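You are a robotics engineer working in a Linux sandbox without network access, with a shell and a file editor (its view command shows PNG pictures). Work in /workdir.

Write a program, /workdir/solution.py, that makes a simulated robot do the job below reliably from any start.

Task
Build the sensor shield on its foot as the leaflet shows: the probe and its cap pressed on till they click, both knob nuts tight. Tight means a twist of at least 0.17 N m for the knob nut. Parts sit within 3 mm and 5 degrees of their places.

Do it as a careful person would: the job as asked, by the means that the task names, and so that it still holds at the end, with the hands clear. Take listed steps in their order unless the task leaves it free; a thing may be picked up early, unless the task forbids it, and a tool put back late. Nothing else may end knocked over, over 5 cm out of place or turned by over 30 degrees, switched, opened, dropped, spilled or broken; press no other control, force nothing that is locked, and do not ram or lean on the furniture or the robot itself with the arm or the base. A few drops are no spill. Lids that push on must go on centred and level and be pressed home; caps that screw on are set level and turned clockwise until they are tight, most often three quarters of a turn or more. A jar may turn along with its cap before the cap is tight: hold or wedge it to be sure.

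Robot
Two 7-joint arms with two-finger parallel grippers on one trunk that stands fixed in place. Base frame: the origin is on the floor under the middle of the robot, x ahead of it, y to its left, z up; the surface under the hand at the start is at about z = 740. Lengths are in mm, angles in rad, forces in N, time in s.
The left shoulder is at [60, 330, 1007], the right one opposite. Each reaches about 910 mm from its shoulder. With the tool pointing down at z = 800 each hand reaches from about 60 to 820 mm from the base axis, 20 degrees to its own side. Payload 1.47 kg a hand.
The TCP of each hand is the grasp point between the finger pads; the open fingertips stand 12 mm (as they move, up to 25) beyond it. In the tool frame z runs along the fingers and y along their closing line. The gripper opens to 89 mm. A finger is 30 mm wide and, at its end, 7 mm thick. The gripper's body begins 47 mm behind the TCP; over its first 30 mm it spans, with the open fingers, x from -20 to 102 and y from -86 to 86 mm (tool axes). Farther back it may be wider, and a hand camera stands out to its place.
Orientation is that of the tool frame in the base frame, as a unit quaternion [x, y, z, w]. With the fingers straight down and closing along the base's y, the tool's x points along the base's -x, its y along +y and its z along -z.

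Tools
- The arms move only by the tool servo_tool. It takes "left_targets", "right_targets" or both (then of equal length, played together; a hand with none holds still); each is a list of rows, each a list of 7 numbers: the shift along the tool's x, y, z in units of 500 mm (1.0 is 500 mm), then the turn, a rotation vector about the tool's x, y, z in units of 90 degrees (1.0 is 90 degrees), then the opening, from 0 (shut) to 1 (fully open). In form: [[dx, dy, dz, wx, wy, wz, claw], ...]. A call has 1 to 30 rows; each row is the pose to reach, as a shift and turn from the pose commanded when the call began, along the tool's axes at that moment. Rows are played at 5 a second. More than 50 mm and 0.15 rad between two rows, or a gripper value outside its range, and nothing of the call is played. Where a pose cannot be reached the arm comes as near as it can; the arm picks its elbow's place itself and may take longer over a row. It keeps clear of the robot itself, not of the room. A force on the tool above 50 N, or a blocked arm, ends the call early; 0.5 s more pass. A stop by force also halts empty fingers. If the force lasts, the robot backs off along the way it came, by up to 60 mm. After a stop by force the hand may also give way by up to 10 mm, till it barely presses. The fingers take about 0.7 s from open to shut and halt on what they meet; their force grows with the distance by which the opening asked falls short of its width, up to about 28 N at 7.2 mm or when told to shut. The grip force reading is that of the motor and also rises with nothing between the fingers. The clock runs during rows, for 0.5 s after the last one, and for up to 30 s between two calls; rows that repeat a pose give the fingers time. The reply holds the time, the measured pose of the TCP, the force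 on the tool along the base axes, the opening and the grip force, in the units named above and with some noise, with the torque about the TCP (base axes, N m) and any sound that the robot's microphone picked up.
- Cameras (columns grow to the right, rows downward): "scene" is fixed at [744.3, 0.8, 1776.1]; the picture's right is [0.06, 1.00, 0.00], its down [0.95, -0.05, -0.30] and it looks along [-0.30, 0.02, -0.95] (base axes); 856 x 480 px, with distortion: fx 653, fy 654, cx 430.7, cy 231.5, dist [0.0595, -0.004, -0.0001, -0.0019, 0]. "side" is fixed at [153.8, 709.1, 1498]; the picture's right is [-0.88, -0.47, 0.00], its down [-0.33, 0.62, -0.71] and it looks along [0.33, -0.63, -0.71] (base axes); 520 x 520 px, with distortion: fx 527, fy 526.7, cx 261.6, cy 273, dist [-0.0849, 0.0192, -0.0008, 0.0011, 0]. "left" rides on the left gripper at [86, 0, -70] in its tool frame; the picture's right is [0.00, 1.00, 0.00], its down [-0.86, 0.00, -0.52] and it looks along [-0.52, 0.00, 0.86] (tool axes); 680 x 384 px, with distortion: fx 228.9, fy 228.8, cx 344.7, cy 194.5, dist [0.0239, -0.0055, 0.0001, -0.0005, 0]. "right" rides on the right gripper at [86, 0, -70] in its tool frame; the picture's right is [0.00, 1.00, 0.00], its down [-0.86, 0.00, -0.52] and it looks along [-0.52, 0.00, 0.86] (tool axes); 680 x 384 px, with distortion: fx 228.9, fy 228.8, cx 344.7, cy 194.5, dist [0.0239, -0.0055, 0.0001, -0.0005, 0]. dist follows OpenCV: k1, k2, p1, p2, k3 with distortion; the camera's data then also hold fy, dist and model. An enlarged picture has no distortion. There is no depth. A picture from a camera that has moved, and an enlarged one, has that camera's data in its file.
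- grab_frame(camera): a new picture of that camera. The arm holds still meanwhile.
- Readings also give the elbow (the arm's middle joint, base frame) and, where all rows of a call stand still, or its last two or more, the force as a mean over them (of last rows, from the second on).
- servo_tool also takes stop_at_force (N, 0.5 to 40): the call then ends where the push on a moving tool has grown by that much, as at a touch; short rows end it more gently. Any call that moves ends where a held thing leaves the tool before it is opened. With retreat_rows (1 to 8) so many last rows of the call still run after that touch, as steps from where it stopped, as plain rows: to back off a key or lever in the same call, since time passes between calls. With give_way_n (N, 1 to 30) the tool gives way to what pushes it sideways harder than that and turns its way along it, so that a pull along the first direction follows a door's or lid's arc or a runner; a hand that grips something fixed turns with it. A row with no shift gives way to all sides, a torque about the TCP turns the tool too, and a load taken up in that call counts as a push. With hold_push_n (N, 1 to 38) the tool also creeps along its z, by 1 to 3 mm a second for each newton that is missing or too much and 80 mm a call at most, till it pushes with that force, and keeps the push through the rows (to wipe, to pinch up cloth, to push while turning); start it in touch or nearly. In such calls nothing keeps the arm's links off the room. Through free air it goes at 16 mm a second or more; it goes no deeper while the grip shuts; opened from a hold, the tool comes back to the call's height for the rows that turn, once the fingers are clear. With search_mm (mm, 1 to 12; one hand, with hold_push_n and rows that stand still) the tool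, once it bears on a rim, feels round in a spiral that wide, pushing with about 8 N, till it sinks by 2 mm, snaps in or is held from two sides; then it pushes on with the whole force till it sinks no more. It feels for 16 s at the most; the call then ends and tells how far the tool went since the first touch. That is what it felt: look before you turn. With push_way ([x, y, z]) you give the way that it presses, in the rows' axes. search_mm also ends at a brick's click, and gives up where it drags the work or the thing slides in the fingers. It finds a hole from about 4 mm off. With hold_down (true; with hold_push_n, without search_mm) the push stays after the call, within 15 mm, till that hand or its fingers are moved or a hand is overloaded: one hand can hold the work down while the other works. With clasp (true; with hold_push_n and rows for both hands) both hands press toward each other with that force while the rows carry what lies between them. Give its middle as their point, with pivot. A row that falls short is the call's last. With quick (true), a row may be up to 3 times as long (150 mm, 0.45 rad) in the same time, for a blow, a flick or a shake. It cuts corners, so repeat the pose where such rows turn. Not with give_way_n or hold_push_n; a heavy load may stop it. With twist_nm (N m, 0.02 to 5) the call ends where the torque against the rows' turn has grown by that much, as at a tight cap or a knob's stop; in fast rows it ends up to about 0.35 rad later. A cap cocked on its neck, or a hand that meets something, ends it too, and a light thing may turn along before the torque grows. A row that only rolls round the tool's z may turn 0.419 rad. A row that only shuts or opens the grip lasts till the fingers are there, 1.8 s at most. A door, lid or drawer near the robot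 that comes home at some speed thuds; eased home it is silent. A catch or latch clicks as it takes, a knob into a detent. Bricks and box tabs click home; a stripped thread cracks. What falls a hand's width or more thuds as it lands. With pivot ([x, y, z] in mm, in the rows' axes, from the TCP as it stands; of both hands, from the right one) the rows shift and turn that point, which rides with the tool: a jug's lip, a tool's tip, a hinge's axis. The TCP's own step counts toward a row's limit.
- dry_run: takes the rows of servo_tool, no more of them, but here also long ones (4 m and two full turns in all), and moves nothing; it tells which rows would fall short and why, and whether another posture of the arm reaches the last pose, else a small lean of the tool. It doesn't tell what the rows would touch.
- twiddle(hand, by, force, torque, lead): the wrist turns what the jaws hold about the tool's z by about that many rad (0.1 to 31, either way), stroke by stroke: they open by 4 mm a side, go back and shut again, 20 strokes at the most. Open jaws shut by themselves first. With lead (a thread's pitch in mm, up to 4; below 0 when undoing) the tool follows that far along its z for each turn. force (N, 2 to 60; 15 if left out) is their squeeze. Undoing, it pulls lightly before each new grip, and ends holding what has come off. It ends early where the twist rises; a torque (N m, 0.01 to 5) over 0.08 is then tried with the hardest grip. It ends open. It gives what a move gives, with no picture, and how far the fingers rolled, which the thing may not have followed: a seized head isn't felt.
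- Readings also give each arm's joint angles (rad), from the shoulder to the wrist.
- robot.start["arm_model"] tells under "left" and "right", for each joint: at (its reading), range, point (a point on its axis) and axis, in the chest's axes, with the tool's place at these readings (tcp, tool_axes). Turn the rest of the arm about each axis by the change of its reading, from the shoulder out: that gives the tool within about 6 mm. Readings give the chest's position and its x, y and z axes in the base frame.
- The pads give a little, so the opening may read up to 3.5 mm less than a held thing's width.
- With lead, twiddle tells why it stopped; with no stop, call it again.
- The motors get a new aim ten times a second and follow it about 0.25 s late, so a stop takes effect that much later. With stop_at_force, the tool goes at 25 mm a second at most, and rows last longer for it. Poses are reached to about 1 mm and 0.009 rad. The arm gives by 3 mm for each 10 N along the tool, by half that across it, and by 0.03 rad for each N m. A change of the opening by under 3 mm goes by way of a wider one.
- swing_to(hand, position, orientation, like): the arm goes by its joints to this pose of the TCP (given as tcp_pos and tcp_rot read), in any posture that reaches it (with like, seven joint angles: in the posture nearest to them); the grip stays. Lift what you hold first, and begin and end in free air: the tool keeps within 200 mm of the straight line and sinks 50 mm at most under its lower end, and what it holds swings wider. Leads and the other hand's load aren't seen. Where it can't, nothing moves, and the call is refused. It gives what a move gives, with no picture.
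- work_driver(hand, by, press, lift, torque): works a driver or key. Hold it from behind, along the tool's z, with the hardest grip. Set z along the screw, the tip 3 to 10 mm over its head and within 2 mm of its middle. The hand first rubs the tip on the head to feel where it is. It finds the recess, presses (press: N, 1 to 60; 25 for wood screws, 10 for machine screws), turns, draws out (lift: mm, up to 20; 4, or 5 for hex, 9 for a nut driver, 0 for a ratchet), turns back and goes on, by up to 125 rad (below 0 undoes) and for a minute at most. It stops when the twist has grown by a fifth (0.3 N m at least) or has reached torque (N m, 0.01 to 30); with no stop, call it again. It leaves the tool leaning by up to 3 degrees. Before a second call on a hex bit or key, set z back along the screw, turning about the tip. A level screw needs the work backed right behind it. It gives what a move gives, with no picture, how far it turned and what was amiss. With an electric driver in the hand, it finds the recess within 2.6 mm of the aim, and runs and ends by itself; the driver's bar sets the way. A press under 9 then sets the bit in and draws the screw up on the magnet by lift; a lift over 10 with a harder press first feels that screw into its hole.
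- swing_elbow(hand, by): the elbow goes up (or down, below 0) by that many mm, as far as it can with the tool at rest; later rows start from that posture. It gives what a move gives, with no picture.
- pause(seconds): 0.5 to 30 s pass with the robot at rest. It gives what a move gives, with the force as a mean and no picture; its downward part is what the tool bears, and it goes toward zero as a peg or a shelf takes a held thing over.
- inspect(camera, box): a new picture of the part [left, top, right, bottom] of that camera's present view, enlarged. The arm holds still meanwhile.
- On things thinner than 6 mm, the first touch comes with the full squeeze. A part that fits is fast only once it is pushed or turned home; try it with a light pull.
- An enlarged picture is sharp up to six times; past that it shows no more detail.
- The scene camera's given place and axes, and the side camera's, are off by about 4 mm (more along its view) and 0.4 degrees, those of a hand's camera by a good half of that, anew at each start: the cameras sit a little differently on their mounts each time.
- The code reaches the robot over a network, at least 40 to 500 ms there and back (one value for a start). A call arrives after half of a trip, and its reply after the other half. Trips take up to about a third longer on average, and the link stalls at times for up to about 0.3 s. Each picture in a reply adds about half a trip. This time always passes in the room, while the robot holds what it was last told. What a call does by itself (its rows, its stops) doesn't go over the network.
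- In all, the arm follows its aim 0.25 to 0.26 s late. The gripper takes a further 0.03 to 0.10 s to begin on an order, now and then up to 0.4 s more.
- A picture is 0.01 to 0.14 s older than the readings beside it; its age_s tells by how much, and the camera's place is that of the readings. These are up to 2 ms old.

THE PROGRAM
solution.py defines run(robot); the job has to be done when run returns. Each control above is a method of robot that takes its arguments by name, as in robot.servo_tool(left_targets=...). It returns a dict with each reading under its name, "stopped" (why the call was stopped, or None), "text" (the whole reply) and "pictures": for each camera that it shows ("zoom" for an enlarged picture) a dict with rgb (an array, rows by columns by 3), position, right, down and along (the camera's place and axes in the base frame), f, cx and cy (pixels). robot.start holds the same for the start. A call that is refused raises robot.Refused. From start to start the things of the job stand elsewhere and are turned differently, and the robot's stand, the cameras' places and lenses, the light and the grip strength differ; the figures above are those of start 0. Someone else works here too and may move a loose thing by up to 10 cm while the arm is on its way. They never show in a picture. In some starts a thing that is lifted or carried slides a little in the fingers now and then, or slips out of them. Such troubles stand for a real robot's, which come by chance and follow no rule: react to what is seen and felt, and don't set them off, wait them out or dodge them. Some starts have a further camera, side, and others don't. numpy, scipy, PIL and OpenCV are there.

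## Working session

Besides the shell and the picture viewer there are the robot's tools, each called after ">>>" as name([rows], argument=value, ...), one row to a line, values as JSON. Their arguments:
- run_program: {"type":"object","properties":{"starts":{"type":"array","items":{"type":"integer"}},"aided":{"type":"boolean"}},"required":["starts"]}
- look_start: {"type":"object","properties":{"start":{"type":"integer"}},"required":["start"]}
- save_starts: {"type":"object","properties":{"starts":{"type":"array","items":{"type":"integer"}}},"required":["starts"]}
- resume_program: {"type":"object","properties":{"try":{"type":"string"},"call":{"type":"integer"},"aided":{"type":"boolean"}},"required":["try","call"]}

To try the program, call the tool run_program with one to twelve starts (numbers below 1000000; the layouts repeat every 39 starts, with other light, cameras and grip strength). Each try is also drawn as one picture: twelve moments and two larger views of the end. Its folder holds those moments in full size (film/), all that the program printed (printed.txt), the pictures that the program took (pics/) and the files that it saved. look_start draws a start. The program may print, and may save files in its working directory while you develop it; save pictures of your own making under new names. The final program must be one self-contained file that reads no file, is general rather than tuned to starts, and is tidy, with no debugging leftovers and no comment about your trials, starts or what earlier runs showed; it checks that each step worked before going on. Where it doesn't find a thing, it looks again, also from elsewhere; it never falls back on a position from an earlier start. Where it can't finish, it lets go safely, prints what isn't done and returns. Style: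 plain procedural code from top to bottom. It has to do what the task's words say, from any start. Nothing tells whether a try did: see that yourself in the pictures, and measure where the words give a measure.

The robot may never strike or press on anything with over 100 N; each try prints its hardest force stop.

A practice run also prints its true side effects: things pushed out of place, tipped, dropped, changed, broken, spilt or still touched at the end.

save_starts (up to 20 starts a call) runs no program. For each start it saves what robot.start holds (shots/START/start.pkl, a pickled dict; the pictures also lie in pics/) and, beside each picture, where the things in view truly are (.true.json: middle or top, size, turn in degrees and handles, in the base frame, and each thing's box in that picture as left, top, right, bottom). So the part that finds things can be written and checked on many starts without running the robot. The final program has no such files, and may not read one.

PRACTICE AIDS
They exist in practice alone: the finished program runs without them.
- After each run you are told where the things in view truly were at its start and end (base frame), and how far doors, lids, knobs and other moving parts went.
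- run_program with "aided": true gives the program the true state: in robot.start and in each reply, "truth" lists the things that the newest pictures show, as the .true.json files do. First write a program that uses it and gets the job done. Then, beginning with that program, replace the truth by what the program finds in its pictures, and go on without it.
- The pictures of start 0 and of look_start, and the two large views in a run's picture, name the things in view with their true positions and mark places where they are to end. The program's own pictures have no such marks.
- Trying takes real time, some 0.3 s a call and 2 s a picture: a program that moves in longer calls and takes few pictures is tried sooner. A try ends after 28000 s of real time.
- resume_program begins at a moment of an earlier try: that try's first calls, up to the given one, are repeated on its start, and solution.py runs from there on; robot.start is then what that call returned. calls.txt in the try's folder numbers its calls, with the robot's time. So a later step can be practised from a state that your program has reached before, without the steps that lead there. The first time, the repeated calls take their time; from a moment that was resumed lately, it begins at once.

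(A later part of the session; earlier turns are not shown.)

```bash
cd /workdir && cat dev/p3_map.py
```

```text
# ---------------------------------------------------------------- the table as a height map

def disc(size):
    return cv2.getStructuringElement(cv2.MORPH_ELLIPSE, (size, size))


def seen_as(views, mask_of, z):
    """The cells that show in some view as a given mask, taken at one height."""
    points = plane(z)
    return np.any([sample(mask_of(view).astype(np.float32), project(view, points)) > 0.5 for view in views], axis=0)


def part_pixels(view):
    masks = [silhouette(view, part, 2.0) for part in find_parts(view) if part["rating"] > 0.21]
    return np.any(masks + [np.zeros(view["rgb"].shape[:2], bool)], axis=0)


def open_ground(view):
    return sum(materials(view)[name] for name in ("wood", "beige", "mat")) + part_pixels(view) > 0


def peg_pixels(view):
    return (materials(view)["mat"] + materials(view)["grey"] + part_pixels(view)) == 0


def map_ground(views):
    """Heights of all that is no part: table, mat, the mat's pegs, and whatever stands round the mat."""
    mat, (low, high) = world["mat"].astype(np.uint8), world["mat limits"]
    ground = np.where(mat, MAT_Z, TABLE_Z).astype(np.float32)
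    pegs = seen_as(views, peg_pixels, MAT_Z + 5) & ~seen_as(views, lambda view: materials(view)["mat"], MAT_Z + 5)
    ground[ndimage.binary_opening(pegs & (cv2.erode(mat, disc(17)) > 0), np.ones((2, 2)))] = MAT_Z + 10
    x, y, _ = plane(0).transpose(2, 0, 1)
    beside = (y < low[1]) | (y > high[1])
    taken = np.where(beside, ~seen_as(views, open_ground, TABLE_Z + 80), ~seen_as(views, open_ground, TABLE_Z))
    taken = ndimage.binary_fill_holes(cv2.morphologyEx((taken & (x > low[0])).astype(np.uint8), cv2.MORPH_CLOSE, disc(15)))
    taken = (cv2.morphologyEx(taken.astype(np.uint8), cv2.MORPH_OPEN, disc(41)) > 0) & (cv2.dilate(mat, disc(29)) == 0)
    ground[taken] = TABLE_Z + np.where(beside, 88, np.minimum(60 + 3.5 * np.cumsum(taken, axis=0), 260))[taken]
    ground[np.hypot(x, y) < 110] = 1100
    world["ground"] = ground


def paint(heights, part):
    """Raise a height map to the top of a part."""
    reach = int(radius(part["kind"]) + length(part["kind"]) / 2) + 2
    x, y = cells(middle(part))
    window = heights[max(x - reach, 0):x + reach, max(y - reach, 0):y + reach]
    steps = np.indices(window.shape).transpose(1, 2, 0) + [max(x - reach, 0), max(y - reach, 0)] + MAP_CORNER - part["base"][:2]
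    corners = np.array(SHAPES[part["kind"]][0], float)
    if upright(part):
        across = np.linalg.norm(steps, axis=-1)
        rim = np.maximum.accumulate(corners[::-1, 1]) + 1e-3 * np.arange(len(corners))
        top = np.interp(across, rim, corners[::-1, 0], right=-999)
    elif on_end(part):
        top = np.where(np.linalg.norm(steps, axis=-1) < radius(part["kind"]), 0, -999)
    else:
        along, across = steps @ part["axes"][:2, 2], steps @ np.cross(UP, part["axes"][:, 2])[:2]
        thickness = np.interp(along, *corners.T, left=0, right=0)
        top = np.where(abs(across) < thickness, np.sqrt(abs(thickness ** 2 - across ** 2)), -999)
    np.maximum(window, part["base"][2] + top, out=window, casting="unsafe")


def rods(foot):
    return [standing("rod", foot["base"] + side * ROD_SPAN * foot["axes"][:, 0] + ROD_TOP * UP) for side in (1, -1)]


def height_map(*without):
    """The heights of everything but some parts, with a narrow and with a wide margin round each thing."""
    heights = world["ground"].copy()
    for part in world["parts"] + world["built"] + world["rods"]:
        if not any(part is other for other in without):
            paint(heights, part)
    return [cv2.dilate(heights, disc(size)) for size in (5, 13)]


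# ---------------------------------------------------------------- the hand among the things

RISE = 20.0


def box_points(x, y, z, spacing):
    """Points on the faces of a box."""
    ticks = [np.linspace(low, high, int((high - low) / spacing) + 2) for low, high in (x, y, z)]
    points = np.stack(np.meshgrid(*ticks), -1).reshape(-1, 3)
    return points[((points == points.min(0)) | (points == points.max(0))).any(1)]


@functools.cache
def hand_points(width):
    """Points on the gripper, its camera and the wrist, in the tool's axes."""
    gap, tip = width / 2, fingertip(width)
    finger = [box_points((-15, 15), (gap, gap + 7), (tip - 40, tip), 3.5),
              box_points((-10, 10), (gap + 7, gap + 14), (tip - 48, tip - 7), 5)]
    finger += [box_points((-13, 13), (gap + out, gap + out + 8), (tip - 40 - 0.55 * out, tip - 35 - 0.55 * out), 6)
               for out in range(14, 48, 8)]
    finger = np.vstack(finger)
    body = [box_points((-23, 23), (-54, 54), (-80, -45), 6), box_points((-38, 38), (-54, 54), (-150, -80), 9),
            box_points((-55, -30), (-19, 19), (-118, -75), 7), box_points((68, 106), (-24, 24), (-95, -55), 7),
            box_points((38, 68), (-8, 8), (-125, -85), 7), box_points((-60, 60), (-60, 60), (-300, -150), 25)]
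    return np.vstack([finger, finger * [1, -1, 1]] + body)


def load_points(held):
    """Points on a held part, in the tool's axes."""
    circle = np.array([heading(angle) for angle in range(0, 360, 10)])
    points = np.vstack([circle * across + height * UP for height, across in SHAPES[held["kind"]][0]])
    return held["base"] + points @ held["axes"].T


def riding_points(hand):
    """Points on a hand and on what it holds."""
    held = world[hand]["held"]
    return np.vstack([hand_points(round(opening(hand)))] + ([load_points(held)] if held else []))


def headroom(heights, points, place, axes):
    """How far points that ride with the tool could go down from a pose before they touch something."""
    points = place + points @ axes.T
    return float((points[:, 2] - heights[cells(points)]).min())


def raised(place, height):
    return np.array([place[0], place[1], max(place[2], height)])


def ascent(hand, joints):
    """The arm's postures as the tool rises in steps from where some joint angles have it, as far as it reaches."""
    (place, axes, _), postures = forward(hand, joints), []
    while joints is not None and place[2] + RISE * len(postures) < 1180:
        postures.append(joints)
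        joints = reach_from(hand, joints, place + RISE * len(postures) * UP, axes)
    return postures


def route(hand, goal, may_rise):
    """A clear way to a posture: how far the tool first rises, the postures that it swings through, and how far it then sinks."""
    heights, points = height_map()[1], riding_points(hand)
    wide = np.maximum(cv2.dilate(heights, np.ones((25, 25), np.uint8)), MAT_Z + 20)
    ends = [ascent(hand, joint_angles(hand))[:None if may_rise else 1], ascent(hand, goal)]
    lows = np.array([forward(hand, end[0])[0][2] for end in ends])
    shares = np.linspace(0, 1, 25)
    best, least = None, np.inf
    for arch, height in itertools.product((0.0, 0.25, 0.5), np.arange(lows.min(), 1180, RISE)):
        first, last = np.clip(np.round((height - lows) / RISE), 0, [len(end) - 1 for end in ends]).astype(int)
        way = np.linspace(ends[0][first], ends[1][last], len(shares))
        way[:, 1] -= arch * np.sin(np.pi * shares)
        poses = [forward(hand, joints)[:2] for joints in way]
        lack = sum(max(0.0, 22 - headroom(wide, points, *pose)) for pose in poses)
        if lack < least - 8 - 40 * arch and all(headroom(heights, points, *pose) > 2 for pose in poses[1:]):
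            best, least = (first * RISE, way, last * RISE), lack
        if least <= 8:
            break
    if best is None:
        raise Trouble(f"the {hand} hand finds no clear way")
    return best


def cross_over(hand, way, place, axes):
    """Swing through some postures to a pose, in stages that keep close to them; tells whether nothing stopped the arm."""
    last = len(way) - 1
    stride = int(last / np.ceil(abs(np.diff(way, axis=0)).sum(0)[:6].max() / 0.9 + 1e-3))
    stride = min(stride, 6) if abs(way[last // 2] - (way[0] + way[last]) / 2).max() > 0.1 else stride
    here = 0
    while here < last:
        there = last if here + 1.5 * stride > last else here + stride
        try:
            if not swing(hand, *((place, axes) if there == last else forward(hand, way[there])[:2]), way[there]):
                return False
            here = there
        except Trouble:
            if stride < 3:
                raise
            stride //= 2
    return True


def travel(hand, place, axes):
    """Bring the tool to a pose over everything on the table: up as far as needed, across, and down."""
    goal = posture(hand, place, axes)
    if goal is None:
        raise Trouble(f"the {hand} hand does not reach {place.round()}")
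    world[hand]["parked"] = False
    for may_rise in (True, True, False):
        rise, way, fall = route(hand, goal, may_rise)
        if not rise:
            break
        if nudge(hand, rise * UP)["stopped"]:
            raise Trouble(f"the {hand} hand was stopped on its way up")
    if (not cross_over(hand, way, place + fall * UP, axes) or fall and slide(hand, place, axes)["stopped"]
            or np.linalg.norm(tool(hand)[0] - place) > 8):
        raise Trouble(f"the {hand} hand did not get to {place.round()}")


def park(hand):
    """Take a hand out to its own side, clear of the other."""
    if not world[hand]["parked"]:
        side = 1 if hand == "left" else -1
        travel(hand, shoulder(hand) + 350 * heading(side * 45) + 20 * UP, attitude(side * 135))
        world[hand]["parked"] = True


def make_way_for(hand):
    park(HANDS[1 - HANDS.index(hand)])


# ---------------------------------------------------------------- looking round

def overview(hand, point):
    """A wide view of the table round a point, from well above it."""
    make_way_for(hand)
    away = (point - shoulder(hand)) * [1, 1, 0]
    place = raised(point - unit(away) * (np.linalg.norm(away) - np.clip(np.linalg.norm(away), 290, 640)), 1000)
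    yaw = max(0, bearing(away) + 20) if hand == "left" else min(0, bearing(away) - 20)
    if opening(hand) < 80 and not world[hand]["held"]:
        slide(hand, width=FULL_OPENING)
    travel(hand, place, attitude(yaw))
    return enlarge(hand, [133, 0, 547, 234])


def survey(look=lambda hand, point: [overview(hand, point)]):
    """Views that cover the mat and the table round it, from other places each time."""
    low, high = world["mat limits"]
    shift = 50 * min(world["surveys"], 1) * heading(137 * world["surveys"])
    world["surveys"] += 1
    points = [np.array([high[0] + x, (low[1] + high[1]) / 2 + y, MAT_Z]) + shift
              for x, y in ((-250, -330), (-60, -330), (-60, 0), (-250, 0), (-250, 330), (-60, 330))]
    return [view for point in points for view in look("right" if point[1] < 0 else "left", point)]


def overview_and_details(hand, point):
    """A wide view, and enlarged ones of the small things in it that are hard to make out."""
    view = overview(hand, point)
    doubtful = [part for part in loose_parts(view, 0.1) if part["kind"] not in LARGE and part["rating"] < 0.35]
    return [view] + [look_at(hand, middle(part), 45) for part in doubtful[:5]]


def loose_parts(view, least=0.17):
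    """The parts in a view that lie on the mat or the table."""
    tower = np.any([silhouette(view, part) for part in world["built"]], axis=0).astype(np.float32)
    return [part for part in find_parts(view) if part["kind"] != "foot" and part["rating"] > least
            and world["ground"][cells(middle(part))] < MAT_Z + 20 and sample(tower, project(view, middle(part)[None]))[0] < 0.5
            and np.linalg.norm((middle(part) - world["built"][0]["base"])[:2]) > radius("foot") + radius(part["kind"]) - 4]


def take_stock(views):
    """List the loose parts anew from some views."""
    parts = [part for view in views for part in loose_parts(view)]
    world["parts"] = distinct(sorted(parts, key=lambda part: -part["rating"] / part["grain"] ** 0.3))


def find_foot(views):
    """The foot, turned to where its rods show."""
    feet = [(part, view) for view in views for part in find_parts(view) if part["kind"] == "foot" and part["rating"] > 0.25]
    if not feet:
        raise Trouble("the foot is not in sight")
    yaw = max(range(0, 180, 5), key=lambda yaw: sum(fit(view, dict(rod, kind="stem"), level_moves(2.5), 2)["score"]
                                                    for foot, view in feet for rod in rods(standing("foot", foot["base"], yaw))))
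    return standing("foot", max(feet, key=lambda found: found[0]["rating"])[0]["base"], yaw)


def foot_views(hand, foot):
    """Views of the socket and the rods from all round."""
    make_way_for(hand)
    centre, views = foot["base"] + 80 * UP, []
    for index, angle in enumerate(range(30, 360, 60)):
        for tilt in ((0, -20, 35), (35, 0, -20), (-20, 0, 35))[index % 3]:
            axes = attitude(bearing(centre - shoulder(hand)) + angle, tilt)
            ray = axes @ unit(np.array([-0.35, 0, 1]))
            place = centre - axes @ CAMERA_PLACE - ray * (110 - axes[2] @ -CAMERA_PLACE) / -ray[2]
            if posture(hand, place, axes) is not None and headroom(height_map()[1], hand_points(89), place, axes) > 20:
                travel(hand, place, axes)
                views.append(look_at(hand, [rod["base"] for rod in rods(foot)] + [foot["base"] + 20 * UP], 18))
                break
    return views


def calibrate(hand, views, foot):
    """Find how a hand's camera sits on its mount, and the foot's pose as that hand has it."""
    def landmarks(values):
        posed = standing("foot", foot["base"] + values[6:9], bearing(foot["axes"][:, 0]) + values[9])
        return [dict(posed, kind="socket", base=posed["base"] + 23 * UP)] + rods(posed)

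    def misses(values):
        marks = landmarks(values)
        errors = []
        for picture, index, pixel in matches:
            view, point = mounted(hand, picture, values[:6], np.zeros(3)), marks[index]["base"]
            errors += list((project(view, point) - pixel) * pixel_size(view, point) / 0.15)
        return np.r_[errors, values / [3, 3, 3, 6, 6, 6, 10, 10, 3, 10]]

    values = np.zeros(10)
    for reach in (11.0, 6.0, 3.0, 1.0):
        matches = []
        for view in (mounted(hand, view["picture"], values[:6], np.zeros(3)) for view in views):
            for index, mark in enumerate(landmarks(values)):
                mark = scan(view, mark, reach)
                if mark["score"] > 0.15:
                    matches.append((view["picture"], index, project(view, mark["base"])))
        values = least_squares(misses, values, loss="soft_l1" if reach > 5 else "cauchy", f_scale=2.0).x
    if (abs(misses(values)[:-10].reshape(-1, 2)).max(1) < 4).sum() < 8:
        raise Trouble(f"the {hand} camera cannot make out the rods")
    world[hand]["mount"] = values[:6]
    return standing("foot", foot["base"] + values[6:9], bearing(foot["axes"][:, 0]) + values[9])


def get_bearings():
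    """Map the table, calibrate both cameras on the foot, and list the parts."""
    world.update(parts=[], built=[], rods=[], ground=np.full(MAP_SIZE, 900, np.float32))
    map_mat([mounted(hand, world["pictures"][hand]) for hand in HANDS])
    views = survey()
    map_mat(views)
    foot = find_foot(views)
    map_ground(views)
    world.update(built=[foot], rods=rods(foot))
    feet = {hand: calibrate(hand, foot_views(hand, foot), foot) for hand in HANDS}
    yaw = np.mean([bearing(posed["axes"][:, 0] @ foot["axes"]) for posed in feet.values()]) + bearing(foot["axes"][:, 0])
    foot = standing("foot", [*feet["left"]["base"][:2], MAT_Z], yaw)
    for hand in HANDS:
        world[hand]["bias"] = feet[hand]["base"] - foot["base"]
    world.update(built=[foot], rods=rods(foot))
    views = [mounted(view["hand"], view["picture"]) for view in views]
    map_mat(views)
    map_ground(views)
    take_stock(views)
```

```bash
cd /workdir && cat dev/p4_plan.py
```

```text
# ---------------------------------------------------------------- choosing how to take and to put a part

# For each kind: the band of heights that the pads may take, its width, and the fingertips' height when it stands.
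GRIPS = {
    "spacer": (0.0, 16.0, 14.0, 3.0),
    "nut": (3.8, 18.0, 23.0, 7.0),
    "probe": (0.0, 26.0, 16.0, 11.0),
    "cap": (0.0, 27.0, 18.8, 9.0),
    "ring": (14.0, 24.0, 50.0, 15.5),
    "roof": (14.0, 26.0, 16.0, 15.5),
}
RELEASE = 7.0


def in_tool(part, place, axes):
    return dict(part, base=(part["base"] - place) @ axes, axes=axes.T @ part["axes"])


def in_room(held, place, axes):
    return dict(held, base=place + axes @ held["base"], axes=axes @ held["axes"])


def tool_pose(held, goal):
    """The tool's pose that puts a held part in a given pose."""
    axes = goal["axes"] @ held["axes"].T
    return goal["base"] - axes @ held["base"], axes


def grip_middle(part):
    low, high = GRIPS[part["kind"]][:2]
    return part["base"] + part["axes"][:, 2] * (low + high) / 2


def by_the_ends(held):
    return abs(held["axes"][1, 2]) > 0.7


def grip_width(held):
    return length(held["kind"]) if by_the_ends(held) else GRIPS[held["kind"]][2]


def bite(held):
    """A measure, in square mm, of how much of a part lies well within the pads."""
    low, high = GRIPS[held["kind"]][:2]
    points = np.arange(low + 0.25, high, 0.5)[:, None] * UP
    if by_the_ends(held):
        points = 5 * np.array([heading(angle) for angle in range(0, 360, 15)])
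    x, _, z = (held["base"] + points @ held["axes"].T).T
    return float(np.clip(np.minimum(15 - abs(x), fingertip(grip_width(held)) - z), 0, 5).sum() / 2)


def ways_to_take(part):
    """Yaws, tilts, offsets and spare openings of the hand, each after its cost, the plainest first."""
    kind, own_yaw = part["kind"], bearing(part["axes"][:, 0 if on_end(part) else 2])
    if kind in LARGE:
        yaws = [(abs(skew) / 30, own_yaw + skew + half) for skew in (0, -12, 12, -24, 24) for half in (0, 180)]
    elif on_end(part):
        yaws = [(0, yaw) for yaw in range(0, 360, 15)]
    else:
        yaws = [(0, own_yaw), (0, own_yaw + 180)] + [(2, own_yaw + 90), (2, own_yaw - 90)] * (kind in ("spacer", "nut"))
    offsets = (0, -4, 4, -8, 8, -11, 11) if on_end(part) else range(-18, 19, 2)
    return sorted((cost + abs(tilt) / 20 + abs(offset) / 8 + (spare < 10), yaw, tilt, offset, spare) for cost, yaw in yaws
                  for tilt in (0, -10, 10, -20, 20, -30, 30, 45, 60) for offset in offsets for spare in (10, 5))


def misgivings(take):
    """A cost for each earlier failure of much the same grasp."""
    return sum(2.5 for place, axes in world["failed"]
               if np.linalg.norm(place - take["place"]) < 20 and np.linalg.norm(turn_between(axes, take["axes"])) < 0.3)


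def grasp(part, maps, yaw, tilt, offset, spare):
    """The tool's pose for one way to take a part, as low as is wanted and there is room for; or None."""
    axes = attitude(yaw, tilt)
    width = grip_width(in_tool(part, np.zeros(3), axes))
    corners = np.array([[-15, 0, fingertip(width)], [15, 0, fingertip(width)]]) @ axes.T
    edge = corners[0] + (corners[1] - corners[0]) * (0.5 - 0.4 * np.clip(tilt / 20, -1, 1))
    place = grip_middle(part) + heading(yaw) * offset - edge
    place[2] = bottom(part) + (GRIPS[part["kind"]][3] if upright(part) else 1.2) - corners[:, 2].min()
    points = np.vstack([hand_points(round(width)), hand_points(round(width + spare))])
    place[2] += max(0.0, 1.0 - headroom(maps[0], points, place, axes))
    held = in_tool(part, place, axes)
    if bite(held) < 12:
        return None
    cost = 70 / bite(held) + 1.5 * (headroom(maps[1], points, place, axes) < 0) + 15 * max(0.0, 0.27 - part["rating"])
    take = {"part": part, "place": place, "axes": axes, "width": width + spare, "held": held}
    return dict(take, cost=cost + misgivings(take))


def lookout(take, maps):
    """A place for the tool, short of a grasp, from where the camera has a clear view of the part; or None."""
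    axes, target = take["axes"], middle(take["part"]) + 8 * UP
    place = target - axes[:, 2] * (70 + 0.5 * radius(take["part"]["kind"]) + length(take["part"]["kind"]) / 2)
    points = hand_points(round(take["width"]))
    place[2] += max(0.0, 20 - headroom(np.maximum(maps[1], target[2]), points, place, axes))
    line = np.linspace(target, place + axes @ CAMERA_PLACE, 60)[8:]
    return place if (line[:, 2] > maps[0][cells(line)]).all() else None


def way_to_put(held, goal, maps):
    """The tool's lowest pose over a goal, and its cost; or None where the hand has no room."""
    place, axes = tool_pose(held, goal)
    if abs(axes[2, 1]) > 0.1 or axes[2, 2] > 0.1 or axes[2, 0] < -0.8:
        return None
    if goal["how"] == "screw" and (axes[2, 2] > -0.999 or abs(held["base"][0]) > 1.5):
        return None
    points = np.vstack([hand_points(round(grip_width(held))), hand_points(round(grip_width(held) + RELEASE))])
    short = max(0.0, 0.8 - headroom(maps[0], points, place, axes))
    if short > goal["may fall"]:
        return None
    cramped = headroom(maps[1], points, place + short * UP, axes) < -0.5
    hidden = goal["how"] == "press" and abs(axes[:, 1] @ world["built"][0]["axes"][:, 0]) < 0.2
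    level = max(0.0, 0.4 + axes[2, 2])
    return {"goal": goal, "put place": place + short * UP, "put axes": axes,
            "put cost": short / (20 if goal["how"] == "thread" else 3) + 1.5 * cramped + 0.7 * hidden + 2.5 * level}


def best_move(part, goals, bound=14.0):
    """The cheapest way for one hand to take a part and put it in one of some poses, if any is under a bound."""
    maps, best = height_map(part), None
    put_maps = [maps[0], height_map(part, *[rod for rod in world["rods"] if overlap(rod, goals[0])])[1]]
    hands = [hand for hand in HANDS if all(
        np.linalg.norm((middle(thing) - shoulder(hand))[:2]) < 900 for thing in (part, goals[0]))]
    puts = {}
    for cost, *way in ways_to_take(part):
        if cost + 1 >= bound:
            break
        take = grasp(part, maps, *way)
        if take is None or cost + take["cost"] >= bound:
            continue
        key = np.r_[take["held"]["axes"][:, 2], grip_middle(take["held"])].round(2).tobytes()
        if key not in puts or part["kind"] in LARGE or goals[0]["how"] == "rest":
            puts[key] = sorted(filter(None, (way_to_put(take["held"], goal, put_maps) for goal in goals)), key=lambda put: put["put cost"])
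        if not puts[key] or cost + take["cost"] + puts[key][0]["put cost"] >= bound:
            continue
        take["lookout"] = lookout(take, maps)
        for hand in hands if take["lookout"] is not None else ():
            joints = posture(hand, take["place"], take["axes"])
            if joints is None or posture(hand, take["lookout"], take["axes"]) is None:
                continue
            start = cost + take["cost"] + 0.7 * world[hand]["parked"] + 0.2 * min(2.0, abs(joints - joint_angles(hand)).max())
            for put in puts[key]:
                if start + put["put cost"] >= bound:
                    break
                if hand not in put:
                    over = put["put place"] + UP * max(put["goal"]["entry"] + 15, 40)
                    put[hand] = None if posture(hand, over, put["put axes"]) is None else posture(hand, put["put place"], put["put axes"])
                total = np.inf if put[hand] is None else start + put["put cost"] + 0.25 * abs(put[hand] - joints).max()
                if total < bound:
                    best, bound = {**take, **put, "hand": hand, "total": total, "way": way, "goals": goals}, total - 0.05
    return best and dict(best, goal=dict(best["goal"], axes=best["put axes"] @ best["held"]["axes"]))


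def aim_at(part, how, entry=0.0, may_fall=0.0):
    """A goal: a part's pose, how it gets there, from what height it is guided, and how far it may slide by itself."""
    return dict(part, **{"how": how, "entry": entry, "may fall": may_fall}, rating=1.0)


def turned(goal, step=15):
    return [dict(goal, axes=turn(np.radians(yaw) * UP) @ goal["axes"]) for yaw in range(0, 360, step)]


def free_spots(part):
    """Bare places on the mat with room for a part and the fingers, the handiest first."""
    bare = cv2.distanceTransform((world["mat"] & (height_map(part)[0] <= MAT_Z)).astype(np.uint8), cv2.DIST_L2, 3)[::5, ::5]
    points, foot = plane(MAT_Z, 5), world["built"][0]["base"]
    need = radius(part["kind"]) + (2 if part["kind"] in LARGE else 14)
    reach = np.max([np.linalg.norm((points - shoulder(hand))[..., :2], axis=-1) for hand in HANDS], axis=0)
    merit = (np.minimum(bare, need + 25) + 0.4 * np.minimum(np.linalg.norm(points - foot, axis=-1), 150)
             - 0.3 * np.maximum(reach - 640, 0) - 0.03 * np.linalg.norm(points - middle(part), axis=-1))
    merit[bare < need] = -np.inf
    spots = []
    while len(spots) < 5 and merit.max() > -np.inf:
        spots.append(points[np.unravel_index(merit.argmax(), merit.shape)].astype(float))
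        merit[np.linalg.norm(points - spots[-1], axis=-1) < 60] = -np.inf
    return spots


def stance(part):
    """1 for a part that stands upright, 0 for one that lies, -1 for one that stands on its head."""
    return int(np.sign(part["axes"][2, 2])) * on_end(part)


def rests(kind, spot, stand):
    """Poses in which a part can be set down on a spot, in a given stance."""
    part = moved(standing(kind, spot), np.r_[0, 0, 0, np.pi * (stand < 0), 0, 0]) if stand else lying(kind, spot + radius(kind) * UP, 0)
    return [aim_at(moved(part, np.r_[0, 0, 0, np.radians(yaw) * UP]), "rest", may_fall=3.0 if stand else 1.0)
            for yaw in range(0, 360, 30)]


def with_part_at(part, pose, plan):
    """What a plan gives once a part has been moved to another pose."""
    parts = world["parts"]
    world["parts"] = [other for other in parts if other is not part] + [pose]
    result = plan(pose)
    world["parts"] = parts
    return result


def relay_move(part, goals):
    """A move to a free spot from where the part is easier to take on: a nut is stood up, other parts keep their lie."""
    kind = part["kind"]
    for spot in free_spots(part):
        if upright(part) or kind == "nut":
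            poses = rests(kind, spot, 1)
            fit_poses = poses if kind in LARGE else poses[:1]
            ready = [pose for pose in fit_poses if with_part_at(part, pose, lambda pose: best_move(pose, goals, 6.0))]
            move = ready and best_move(part, ready if kind in LARGE else poses)
            if move:
                return move
    for spot in [] if upright(part) else free_spots(part):
        onward = rests(kind, spot, 1) if kind == "nut" else goals
        ready = [pose for pose in rests(kind, spot, 0) if with_part_at(part, pose, lambda pose: best_move(pose, onward, 9.0))]
        move = ready and best_move(part, ready)
        if move:
            return move
    for spot in free_spots(part)[:2] if stance(part) < 0 else []:
        move = best_move(part, rests(kind, spot, -1))
        if move:
            return move
    return None


def next_move(parts, goals):
    """The best move for one of some parts: straight to the goal, by way of a free spot, or a neighbour out of the way."""
    best = None
    for part in parts:
        best = best_move(part, goals, best["total"] - 0.1 if best else 9.0) or best
    for part in [] if best else parts:
        best = best or relay_move(part, goals) or best_move(part, goals)
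    for part in [] if best else parts:
        for other in world["parts"]:
            gap = np.linalg.norm(middle(other) - middle(part)) - radius(other["kind"]) - radius(part["kind"])
            if other is not part and gap < 25:
                for spot in free_spots(other)[:2]:
                    best = best or best_move(other, rests(other["kind"], spot, stance(other)))
    return best


# ---------------------------------------------------------------- the leaflet's steps

PITCH = 18.4


def steps(foot):
    """The parts in the leaflet's order, each as the poses in which it may end."""
    base, yaw = foot["base"], bearing(foot["axes"][:, 0])
    rod_tops = [rod["base"] for rod in rods(foot)]
    plan = [("the probe", turned(aim_at(standing("probe", base + 16 * UP), "press", 7.0))),
            ("the cap", turned(aim_at(standing("cap", base + 43 * UP), "press", 20.0)))]
    for level in range(5):
        seat = 16 + level * PITCH
        for top in rod_tops:
            spacer = standing("spacer", top + (seat - ROD_TOP) * UP)
            plan.append((f"a spacer of level {level + 1}", turned(aim_at(spacer, "thread", ROD_TOP - seat, ROD_TOP - seat - 13))))
        plate = standing("ring" if level < 4 else "roof", base + (seat + 4) * UP, yaw)
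        plan.append((f"ring {level + 1}" if level < 4 else "the roof", turned(aim_at(plate, "thread", ROD_TOP - seat - 16, 4.0), 180)))
    for top in rod_tops:
        nut = standing("nut", top + (16 + 5 * PITCH - ROD_TOP) * UP)
        plan.append(("a knob nut", turned(aim_at(nut, "screw", ROD_TOP - 16 - 5 * PITCH))))
    return plan
```

```bash
cd /workdir && sed -n 1,300p dev/p5_work.py
```

```text
# ---------------------------------------------------------------- keeping track of the loose parts

KIT = {"probe": 1, "cap": 1, "spacer": 10, "ring": 4, "roof": 1, "nut": 2}


def in_plain_view(view, part, heights):
    """Whether neither the picture's edge, nor the fingers, nor a taller thing hides some of a part."""
    points = outline(part, view["position"])[0]
    line = np.linspace(middle(part), view["position"], 80)
    line = line[np.linalg.norm((line - middle(part))[:, :2], axis=1) > radius(part["kind"]) + length(part["kind"]) / 2 + 4]
    return bool(in_sight(view, points).mean() > 0.95 and past_fingers(view, points).mean() > 0.75
                and (line[:, 2] > heights[cells(line)]).all())


def update_parts(view):
    """Bring the list of loose parts up to date with what a view shows."""
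    heights = height_map()[0]
    plain, hidden, glimpsed = [], [], []
    for part in loose_parts(view):
        (plain if in_plain_view(view, part, heights) else glimpsed).append(part)
    for part in world["parts"]:
        if in_plain_view(view, part, heights):
            plain.append(refitted(view, part))
        else:
            hidden.append(part)
    plain = sorted((part for part in plain if part["rating"] > 0.15), key=lambda part: -part["rating"])
    world["parts"] = distinct(plain + hidden + [part for part in glimpsed if part["rating"] > 0.3])


def forget(part):
    world["parts"] = [other for other in world["parts"] if not overlap(other, part)]


def tally(kind):
    return sum(part["kind"] == kind and part["rating"] > 0.2 for part in world["parts"] + world["built"][1:])


def missing(kind):
    return tally(kind) < KIT[kind]


def search_for(kind, hand, point):
    """Look round a point for a part that is not where it was, then over the whole table."""
    for view in overview_and_details(hand, point):
        update_parts(view)
    if missing(kind):
        take_stock(survey(overview_and_details))


def look_closely(move):
    """Look at a move's part from close by; gives the part as it shows there, or None."""
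    hand, part = move["hand"], move["part"]
    make_way_for(hand)
    try:
        travel(hand, move["lookout"], move["axes"])
    except Trouble as trouble:
        print(f"Choosing another way to the {part['kind']}: {trouble}.")
        world["failed"].append((move["place"], move["axes"]))
        return None
    view = look_at(hand, bulk(part), radius(part["kind"]) + 35)
    readings = [refitted(view, part)] + [other for other in find_parts(view) if overlap(other, part)]
    if part["kind"] not in LARGE:
        readings.append(small_part(view, project(view, bulk(part)), part["kind"]))
    seen = max(readings, key=lambda reading: reading["rating"])
    update_parts(view)
    forget(part)
    if seen["rating"] > 0.16:
        forget(seen)
        world["parts"].append(seen)
    return seen if seen["rating"] > 0.16 and seen["kind"] == part["kind"] else None


def line_up(goals):
    """Choose the next move, and look at its part until the picture bears the choice out."""
    kind, move, surveys = goals[0]["kind"], None, 0
    for _ in range(12):
        move = move or next_move([part for part in world["parts"] if part["kind"] == kind], goals)
        if move is None:
            if surveys == 2:
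                break
            surveys += 1
            take_stock(survey(overview_and_details))
            continue
        last, part = move, look_closely(move)
        move = part and best_move(part, last["goals"], last["total"] + 3)
        if part is None and missing(last["part"]["kind"]):
            search_for(last["part"]["kind"], last["hand"], middle(last["part"]))
        if move and move["hand"] == last["hand"] and np.linalg.norm(turn_between(move["axes"], last["axes"])) < 0.6:
            return move
    raise Trouble(f"no {kind} is found that a hand can take")


# ---------------------------------------------------------------- keeping track of the foot

def rod_marks():
    """What shows where each rod is: its tip, or the nut on it."""
    return [next((part for part in world["built"] if part["kind"] == "nut" and overlap(part, rod)), rod) for rod in world["rods"]]


def carried(part, old, new, angle):
    """A part after a level move that takes one point to another and turns by an angle about it."""
    spin = turn(np.radians(angle) * UP)
    return dict(part, base=old + (new - old) * [1, 1, 0] + spin @ (part["base"] - old), axes=spin @ part["axes"])


def shift_foot(old, new, angle):
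    """Note that the foot has moved, with all that is on it or on its way there."""
    for name in ("built", "rods"):
        world[name] = [carried(part, old, new, angle) for part in world[name]]
    for arm in (world[hand] for hand in HANDS):
        if arm["goal"] and arm["goal"]["how"] != "rest":
            arm["goal"] = carried(arm["goal"], old, new, angle)


def follow_rods(view, reach):
    """Note where the foot stands, if a view shows both its rods near where they were."""
    seen = [scan(view, mark, reach, 0.025) for mark in rod_marks()]
    old, new = (np.array([mark["base"] for mark in marks]) for marks in (rod_marks(), seen))
    if min(mark["score"] for mark in seen) < 0.18 or abs(np.linalg.norm((new[0] - new[1])[:2]) - 2 * ROD_SPAN) > 1.0:
        return False
    shift_foot(old.mean(0), new.mean(0), (bearing(new[0] - new[1]) - bearing(old[0] - old[1]) + 180) % 360 - 180)
    return True


def find_tower(hand):
    """Find the foot anew from well above, by the uppermost large part on it and by the rods."""
    steps = np.mgrid[-120:121:3, -120:121:3].reshape(2, -1).T
    moves = np.column_stack([steps, np.zeros((len(steps), 4))])
    for shift in (0, -110, 110):
        top = [part for part in world["built"] if part["kind"] in LARGE][-1]
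        view = overview(hand, top["base"] + [0, shift, 0])
        values, shares, _ = evidence(view, top, moves, 5)
        places = distinct([moved(top, move) for move in moves[np.argsort(-(values @ shares))[:200]]])[:3]
        guesses = [(fit(view, place, level_moves(3))["base"], angle) for place in places for angle in range(-90, 90, 4)]
        base, angle = max(guesses, key=lambda guess: sum(
            fit(view, carried(mark, top["base"], *guess), level_moves(2), 2)["score"] for mark in rod_marks()))
        shift_foot(top["base"], base, angle)
        if follow_rods(view, 3):
            return
        shift_foot(base, top["base"], -angle)
    raise Trouble("the rods are not in sight")


def shows_rods(hand, place, axes):
    """Whether the camera would see both rods well, past the fingers and what they hold."""
    view, held = view_from(hand, place, axes), world[hand]["held"]
    points = np.vstack([middle(mark) + (radius(mark["kind"]) + 6) * np.vstack([np.eye(3), -np.eye(3)]) for mark in rod_marks()])
    if held and silhouette(view, in_room(held, place, axes))[tuple(np.clip(project(view, points), 0, [679, 383]).astype(int).T[::-1])].any():
        return False
    return bool(in_sight(view, points).all() and past_fingers(view, points).all() and unit(view["position"] - points)[:, 2].min() > 0.6)


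def rod_lookouts(hand, place, axes):
    """Free poses near a given one from which the camera sees both rods, the nearest first."""
    heights, points = height_map()[1], riding_points(hand)
    for distance, rise, angle in itertools.product((0, 35, 70, 105, 135), (0, 40), range(0, 360, 45)):
        spot = place + distance * heading(angle) + rise * UP
        if ((distance or not angle) and shows_rods(hand, spot, axes) and headroom(heights, points, spot, axes) > 15
                and posture(hand, spot, axes) is not None):
            yield spot, axes


def look_at_rods(hand, poses):
    """Whether a look from near one of some poses, or else from over the foot, shows the rods near where they were."""
    over = world["built"][0]["base"] + (ROD_TOP + 75) * UP
    poses = poses + [(over, attitude(bearing(over - shoulder(hand)) + yaw)) for yaw in (0, 70, -70)]
    lookouts = (lookout for pose in poses for lookout in itertools.islice(rod_lookouts(hand, *pose), 0, 4, 3))
    for place, axes in itertools.islice(lookouts, 3):
        travel(hand, place, axes)
        if follow_rods(look_at(hand, [middle(mark) for mark in rod_marks()], 18), 5):
            return True
    return False


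def check_foot(hand, place, axes):
    """See where the foot now stands, from near a pose over it."""
    if not look_at_rods(hand, [(place, axes)]):
        find_tower(hand)
        if not look_at_rods(hand, []):
            raise Trouble("the rods do not show from close by")


# ---------------------------------------------------------------- taking a part

def glide(hand, place, axes, width=None):
    """A short straight move, raised where something is in the way, with the fingers going to a width."""
    heights, points = height_map()[1], np.vstack([riding_points(hand), hand_points(round(width or opening(hand)))])
    start, start_axes = tool(hand)
    spin = turn_between(start_axes, axes)
    if np.linalg.norm(spin) > 0.7 or np.linalg.norm((place - start)[:2]) > 170 or not within_reach(hand, place, axes):
        travel(hand, place, axes)
    else:
        way = [(start + share * (place - start), turn(share * spin) @ start_axes) for share in np.linspace(0, 1, 20)]
        rise = 5 - min(headroom(heights, points, *pose) for pose in way)
        if rise > 0:
            travel(hand, place, axes)
    if slide(hand, place, axes, width, rest=2)["stopped"]:
        raise Trouble(f"the {hand} hand was stopped on its way")


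def squared_up(held):
    """A part as the flat pads leave it: midway between them, with its axis along them or across."""
    axis = held["axes"][:, 2]
    wanted = unit(axis * ([0, 1, 0] if by_the_ends(held) else [1, 0, 1]))
    held = moved(held, np.r_[0, 0, 0, np.cross(axis, wanted)])
    return dict(held, base=held["base"] - middle(held) * [0, 1, 0])


def holds(hand):
    held = world[hand]["held"]
    return held is not None and -3.5 < opening(hand) - grip_width(held) < 1.5


def seen_in_hand(view, held, spread):
    """How a view shows the held part; spread says how far it may have shifted along each of the base's axes."""
    part, side = in_room(held, *view["tool"]), view["tool"][1][:, 1]
    across = np.cross(side, unit(middle(part) - view["position"]))
    shifts = [np.r_[2.5 * max(spread) * across, 0, 0, 0], np.r_[0.8 * side, 0, 0, 0]]
    seen = fit(view, part, shifts, pull=0.2)
    tipped = fit(view, seen, shifts + [np.r_[0, 0, 0, 0.35 * side]], pull=0.2)
    if tipped["score"] > 1.15 * seen["score"] + 0.03:
        seen = tipped
    if seen["kind"] in LARGE:
        seen = turned_to_holes(view, seen)
    ray, shift = unit(middle(seen) - view["position"]) / spread, (middle(seen) - middle(part)) / spread
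    return in_tool(moved(seen, np.r_[-(shift @ ray) / (ray @ ray) * ray * spread, 0, 0, 0]), *view["tool"])


def pick_up(move):
    hand, part, place, axes = move["hand"], move["part"], move["place"], move["axes"]
    points = np.vstack([hand_points(round(opening(hand))), hand_points(round(move["width"]))])
    over = place + UP * max(0.0, 7 - headroom(height_map()[1], points, place, axes))
    glide(hand, over, axes, move["width"])
    settle(hand, over, axes, 0.7)
    if not nudge(hand, place - over, stop_at_force=5)["stopped"]:
        settle(hand, place, axes, 1.0)
    if tool(hand)[0][2] > place[2] + 2.5:
        raise Trouble(f"the fingers met something on their way to the {part['kind']}")
    slide(hand, width=0)
    view = look_at(hand, outline(part, tool(hand)[0] + axes @ CAMERA_PLACE)[0], 6)
    forget(part)
    world[hand]["held"] = seen_in_hand(view, squared_up(in_tool(part, *tool(hand))), np.array([1.2, 1.2, 0.2]))
    if holds(hand):
        nudge(hand, 20 * UP)
    if not holds(hand):
        raise Trouble(f"the {part['kind']} is not between the fingers")


# ---------------------------------------------------------------- putting a part

# Where to aim in turn, in mm along and across the pads, when a part does not go on.
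TRIES = ((0, 0), (0, 0), (1.3, 0), (-1.3, 0), (0, 1.3), (0, -1.3), (2.6, 0), (-2.6, 0))


def held_part(hand):
    return in_room(world[hand]["held"], *tool(hand))


def height_over(hand):
    """How far the held part is above its goal."""
    return float(middle(held_part(hand))[2] - middle(world[hand]["goal"])[2])


def over_goal(hand, height):
    place, axes = tool_pose(world[hand]["held"], world[hand]["goal"])
    return place + height * UP, axes


def lower(hand, height, force, step=1.5):
    """Bring the held part down to a height over its goal, in short rows, so that a touch ends the move gently."""
    return nudge(hand, (height - height_over(hand)) * UP, stop_at_force=force, step=step)


def check_grip(hand):
    if not holds(hand):
        raise Trouble(f"the {world[hand]['held']['kind']} has left the fingers")


def take_aim(hand, offset=np.zeros(3)):
    """See how the part sits in the fingers, and bring it to just over where its goal begins to guide it."""
    arm = world[hand]
    check_grip(hand)
    view = look_at(hand, outline(held_part(hand), view_from(hand, *tool(hand))["position"])[0], 8)
    arm["held"] = seen_in_hand(view, arm["held"], np.array([0.4, 0.4, 3.0]))
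    place, axes = over_goal(hand, arm["goal"]["entry"] + 3)
    lenient = dict(arm["goal"], **{"may fall": arm["goal"]["may fall"] + 2})
    if not within_reach(hand, place, axes) or not way_to_put(arm["held"], lenient, height_map()):
        raise Trouble(f"the {arm['held']['kind']} has shifted too far in the fingers")
    slide(hand, place + offset, axes, stop_at_force=5)
    settle(hand, place + offset, axes, 0.35)


def peck(hand, height, depth, force):
    """Lower the held part over a rod, towards a height; where it bears on the tip, lift it and try a little to one side."""
    arm = world[hand]
    side = tool(hand)[1][:, 1]
    for ahead, aside in TRIES:
        take_aim(hand, ahead * np.cross(side, UP) + aside * side)
```

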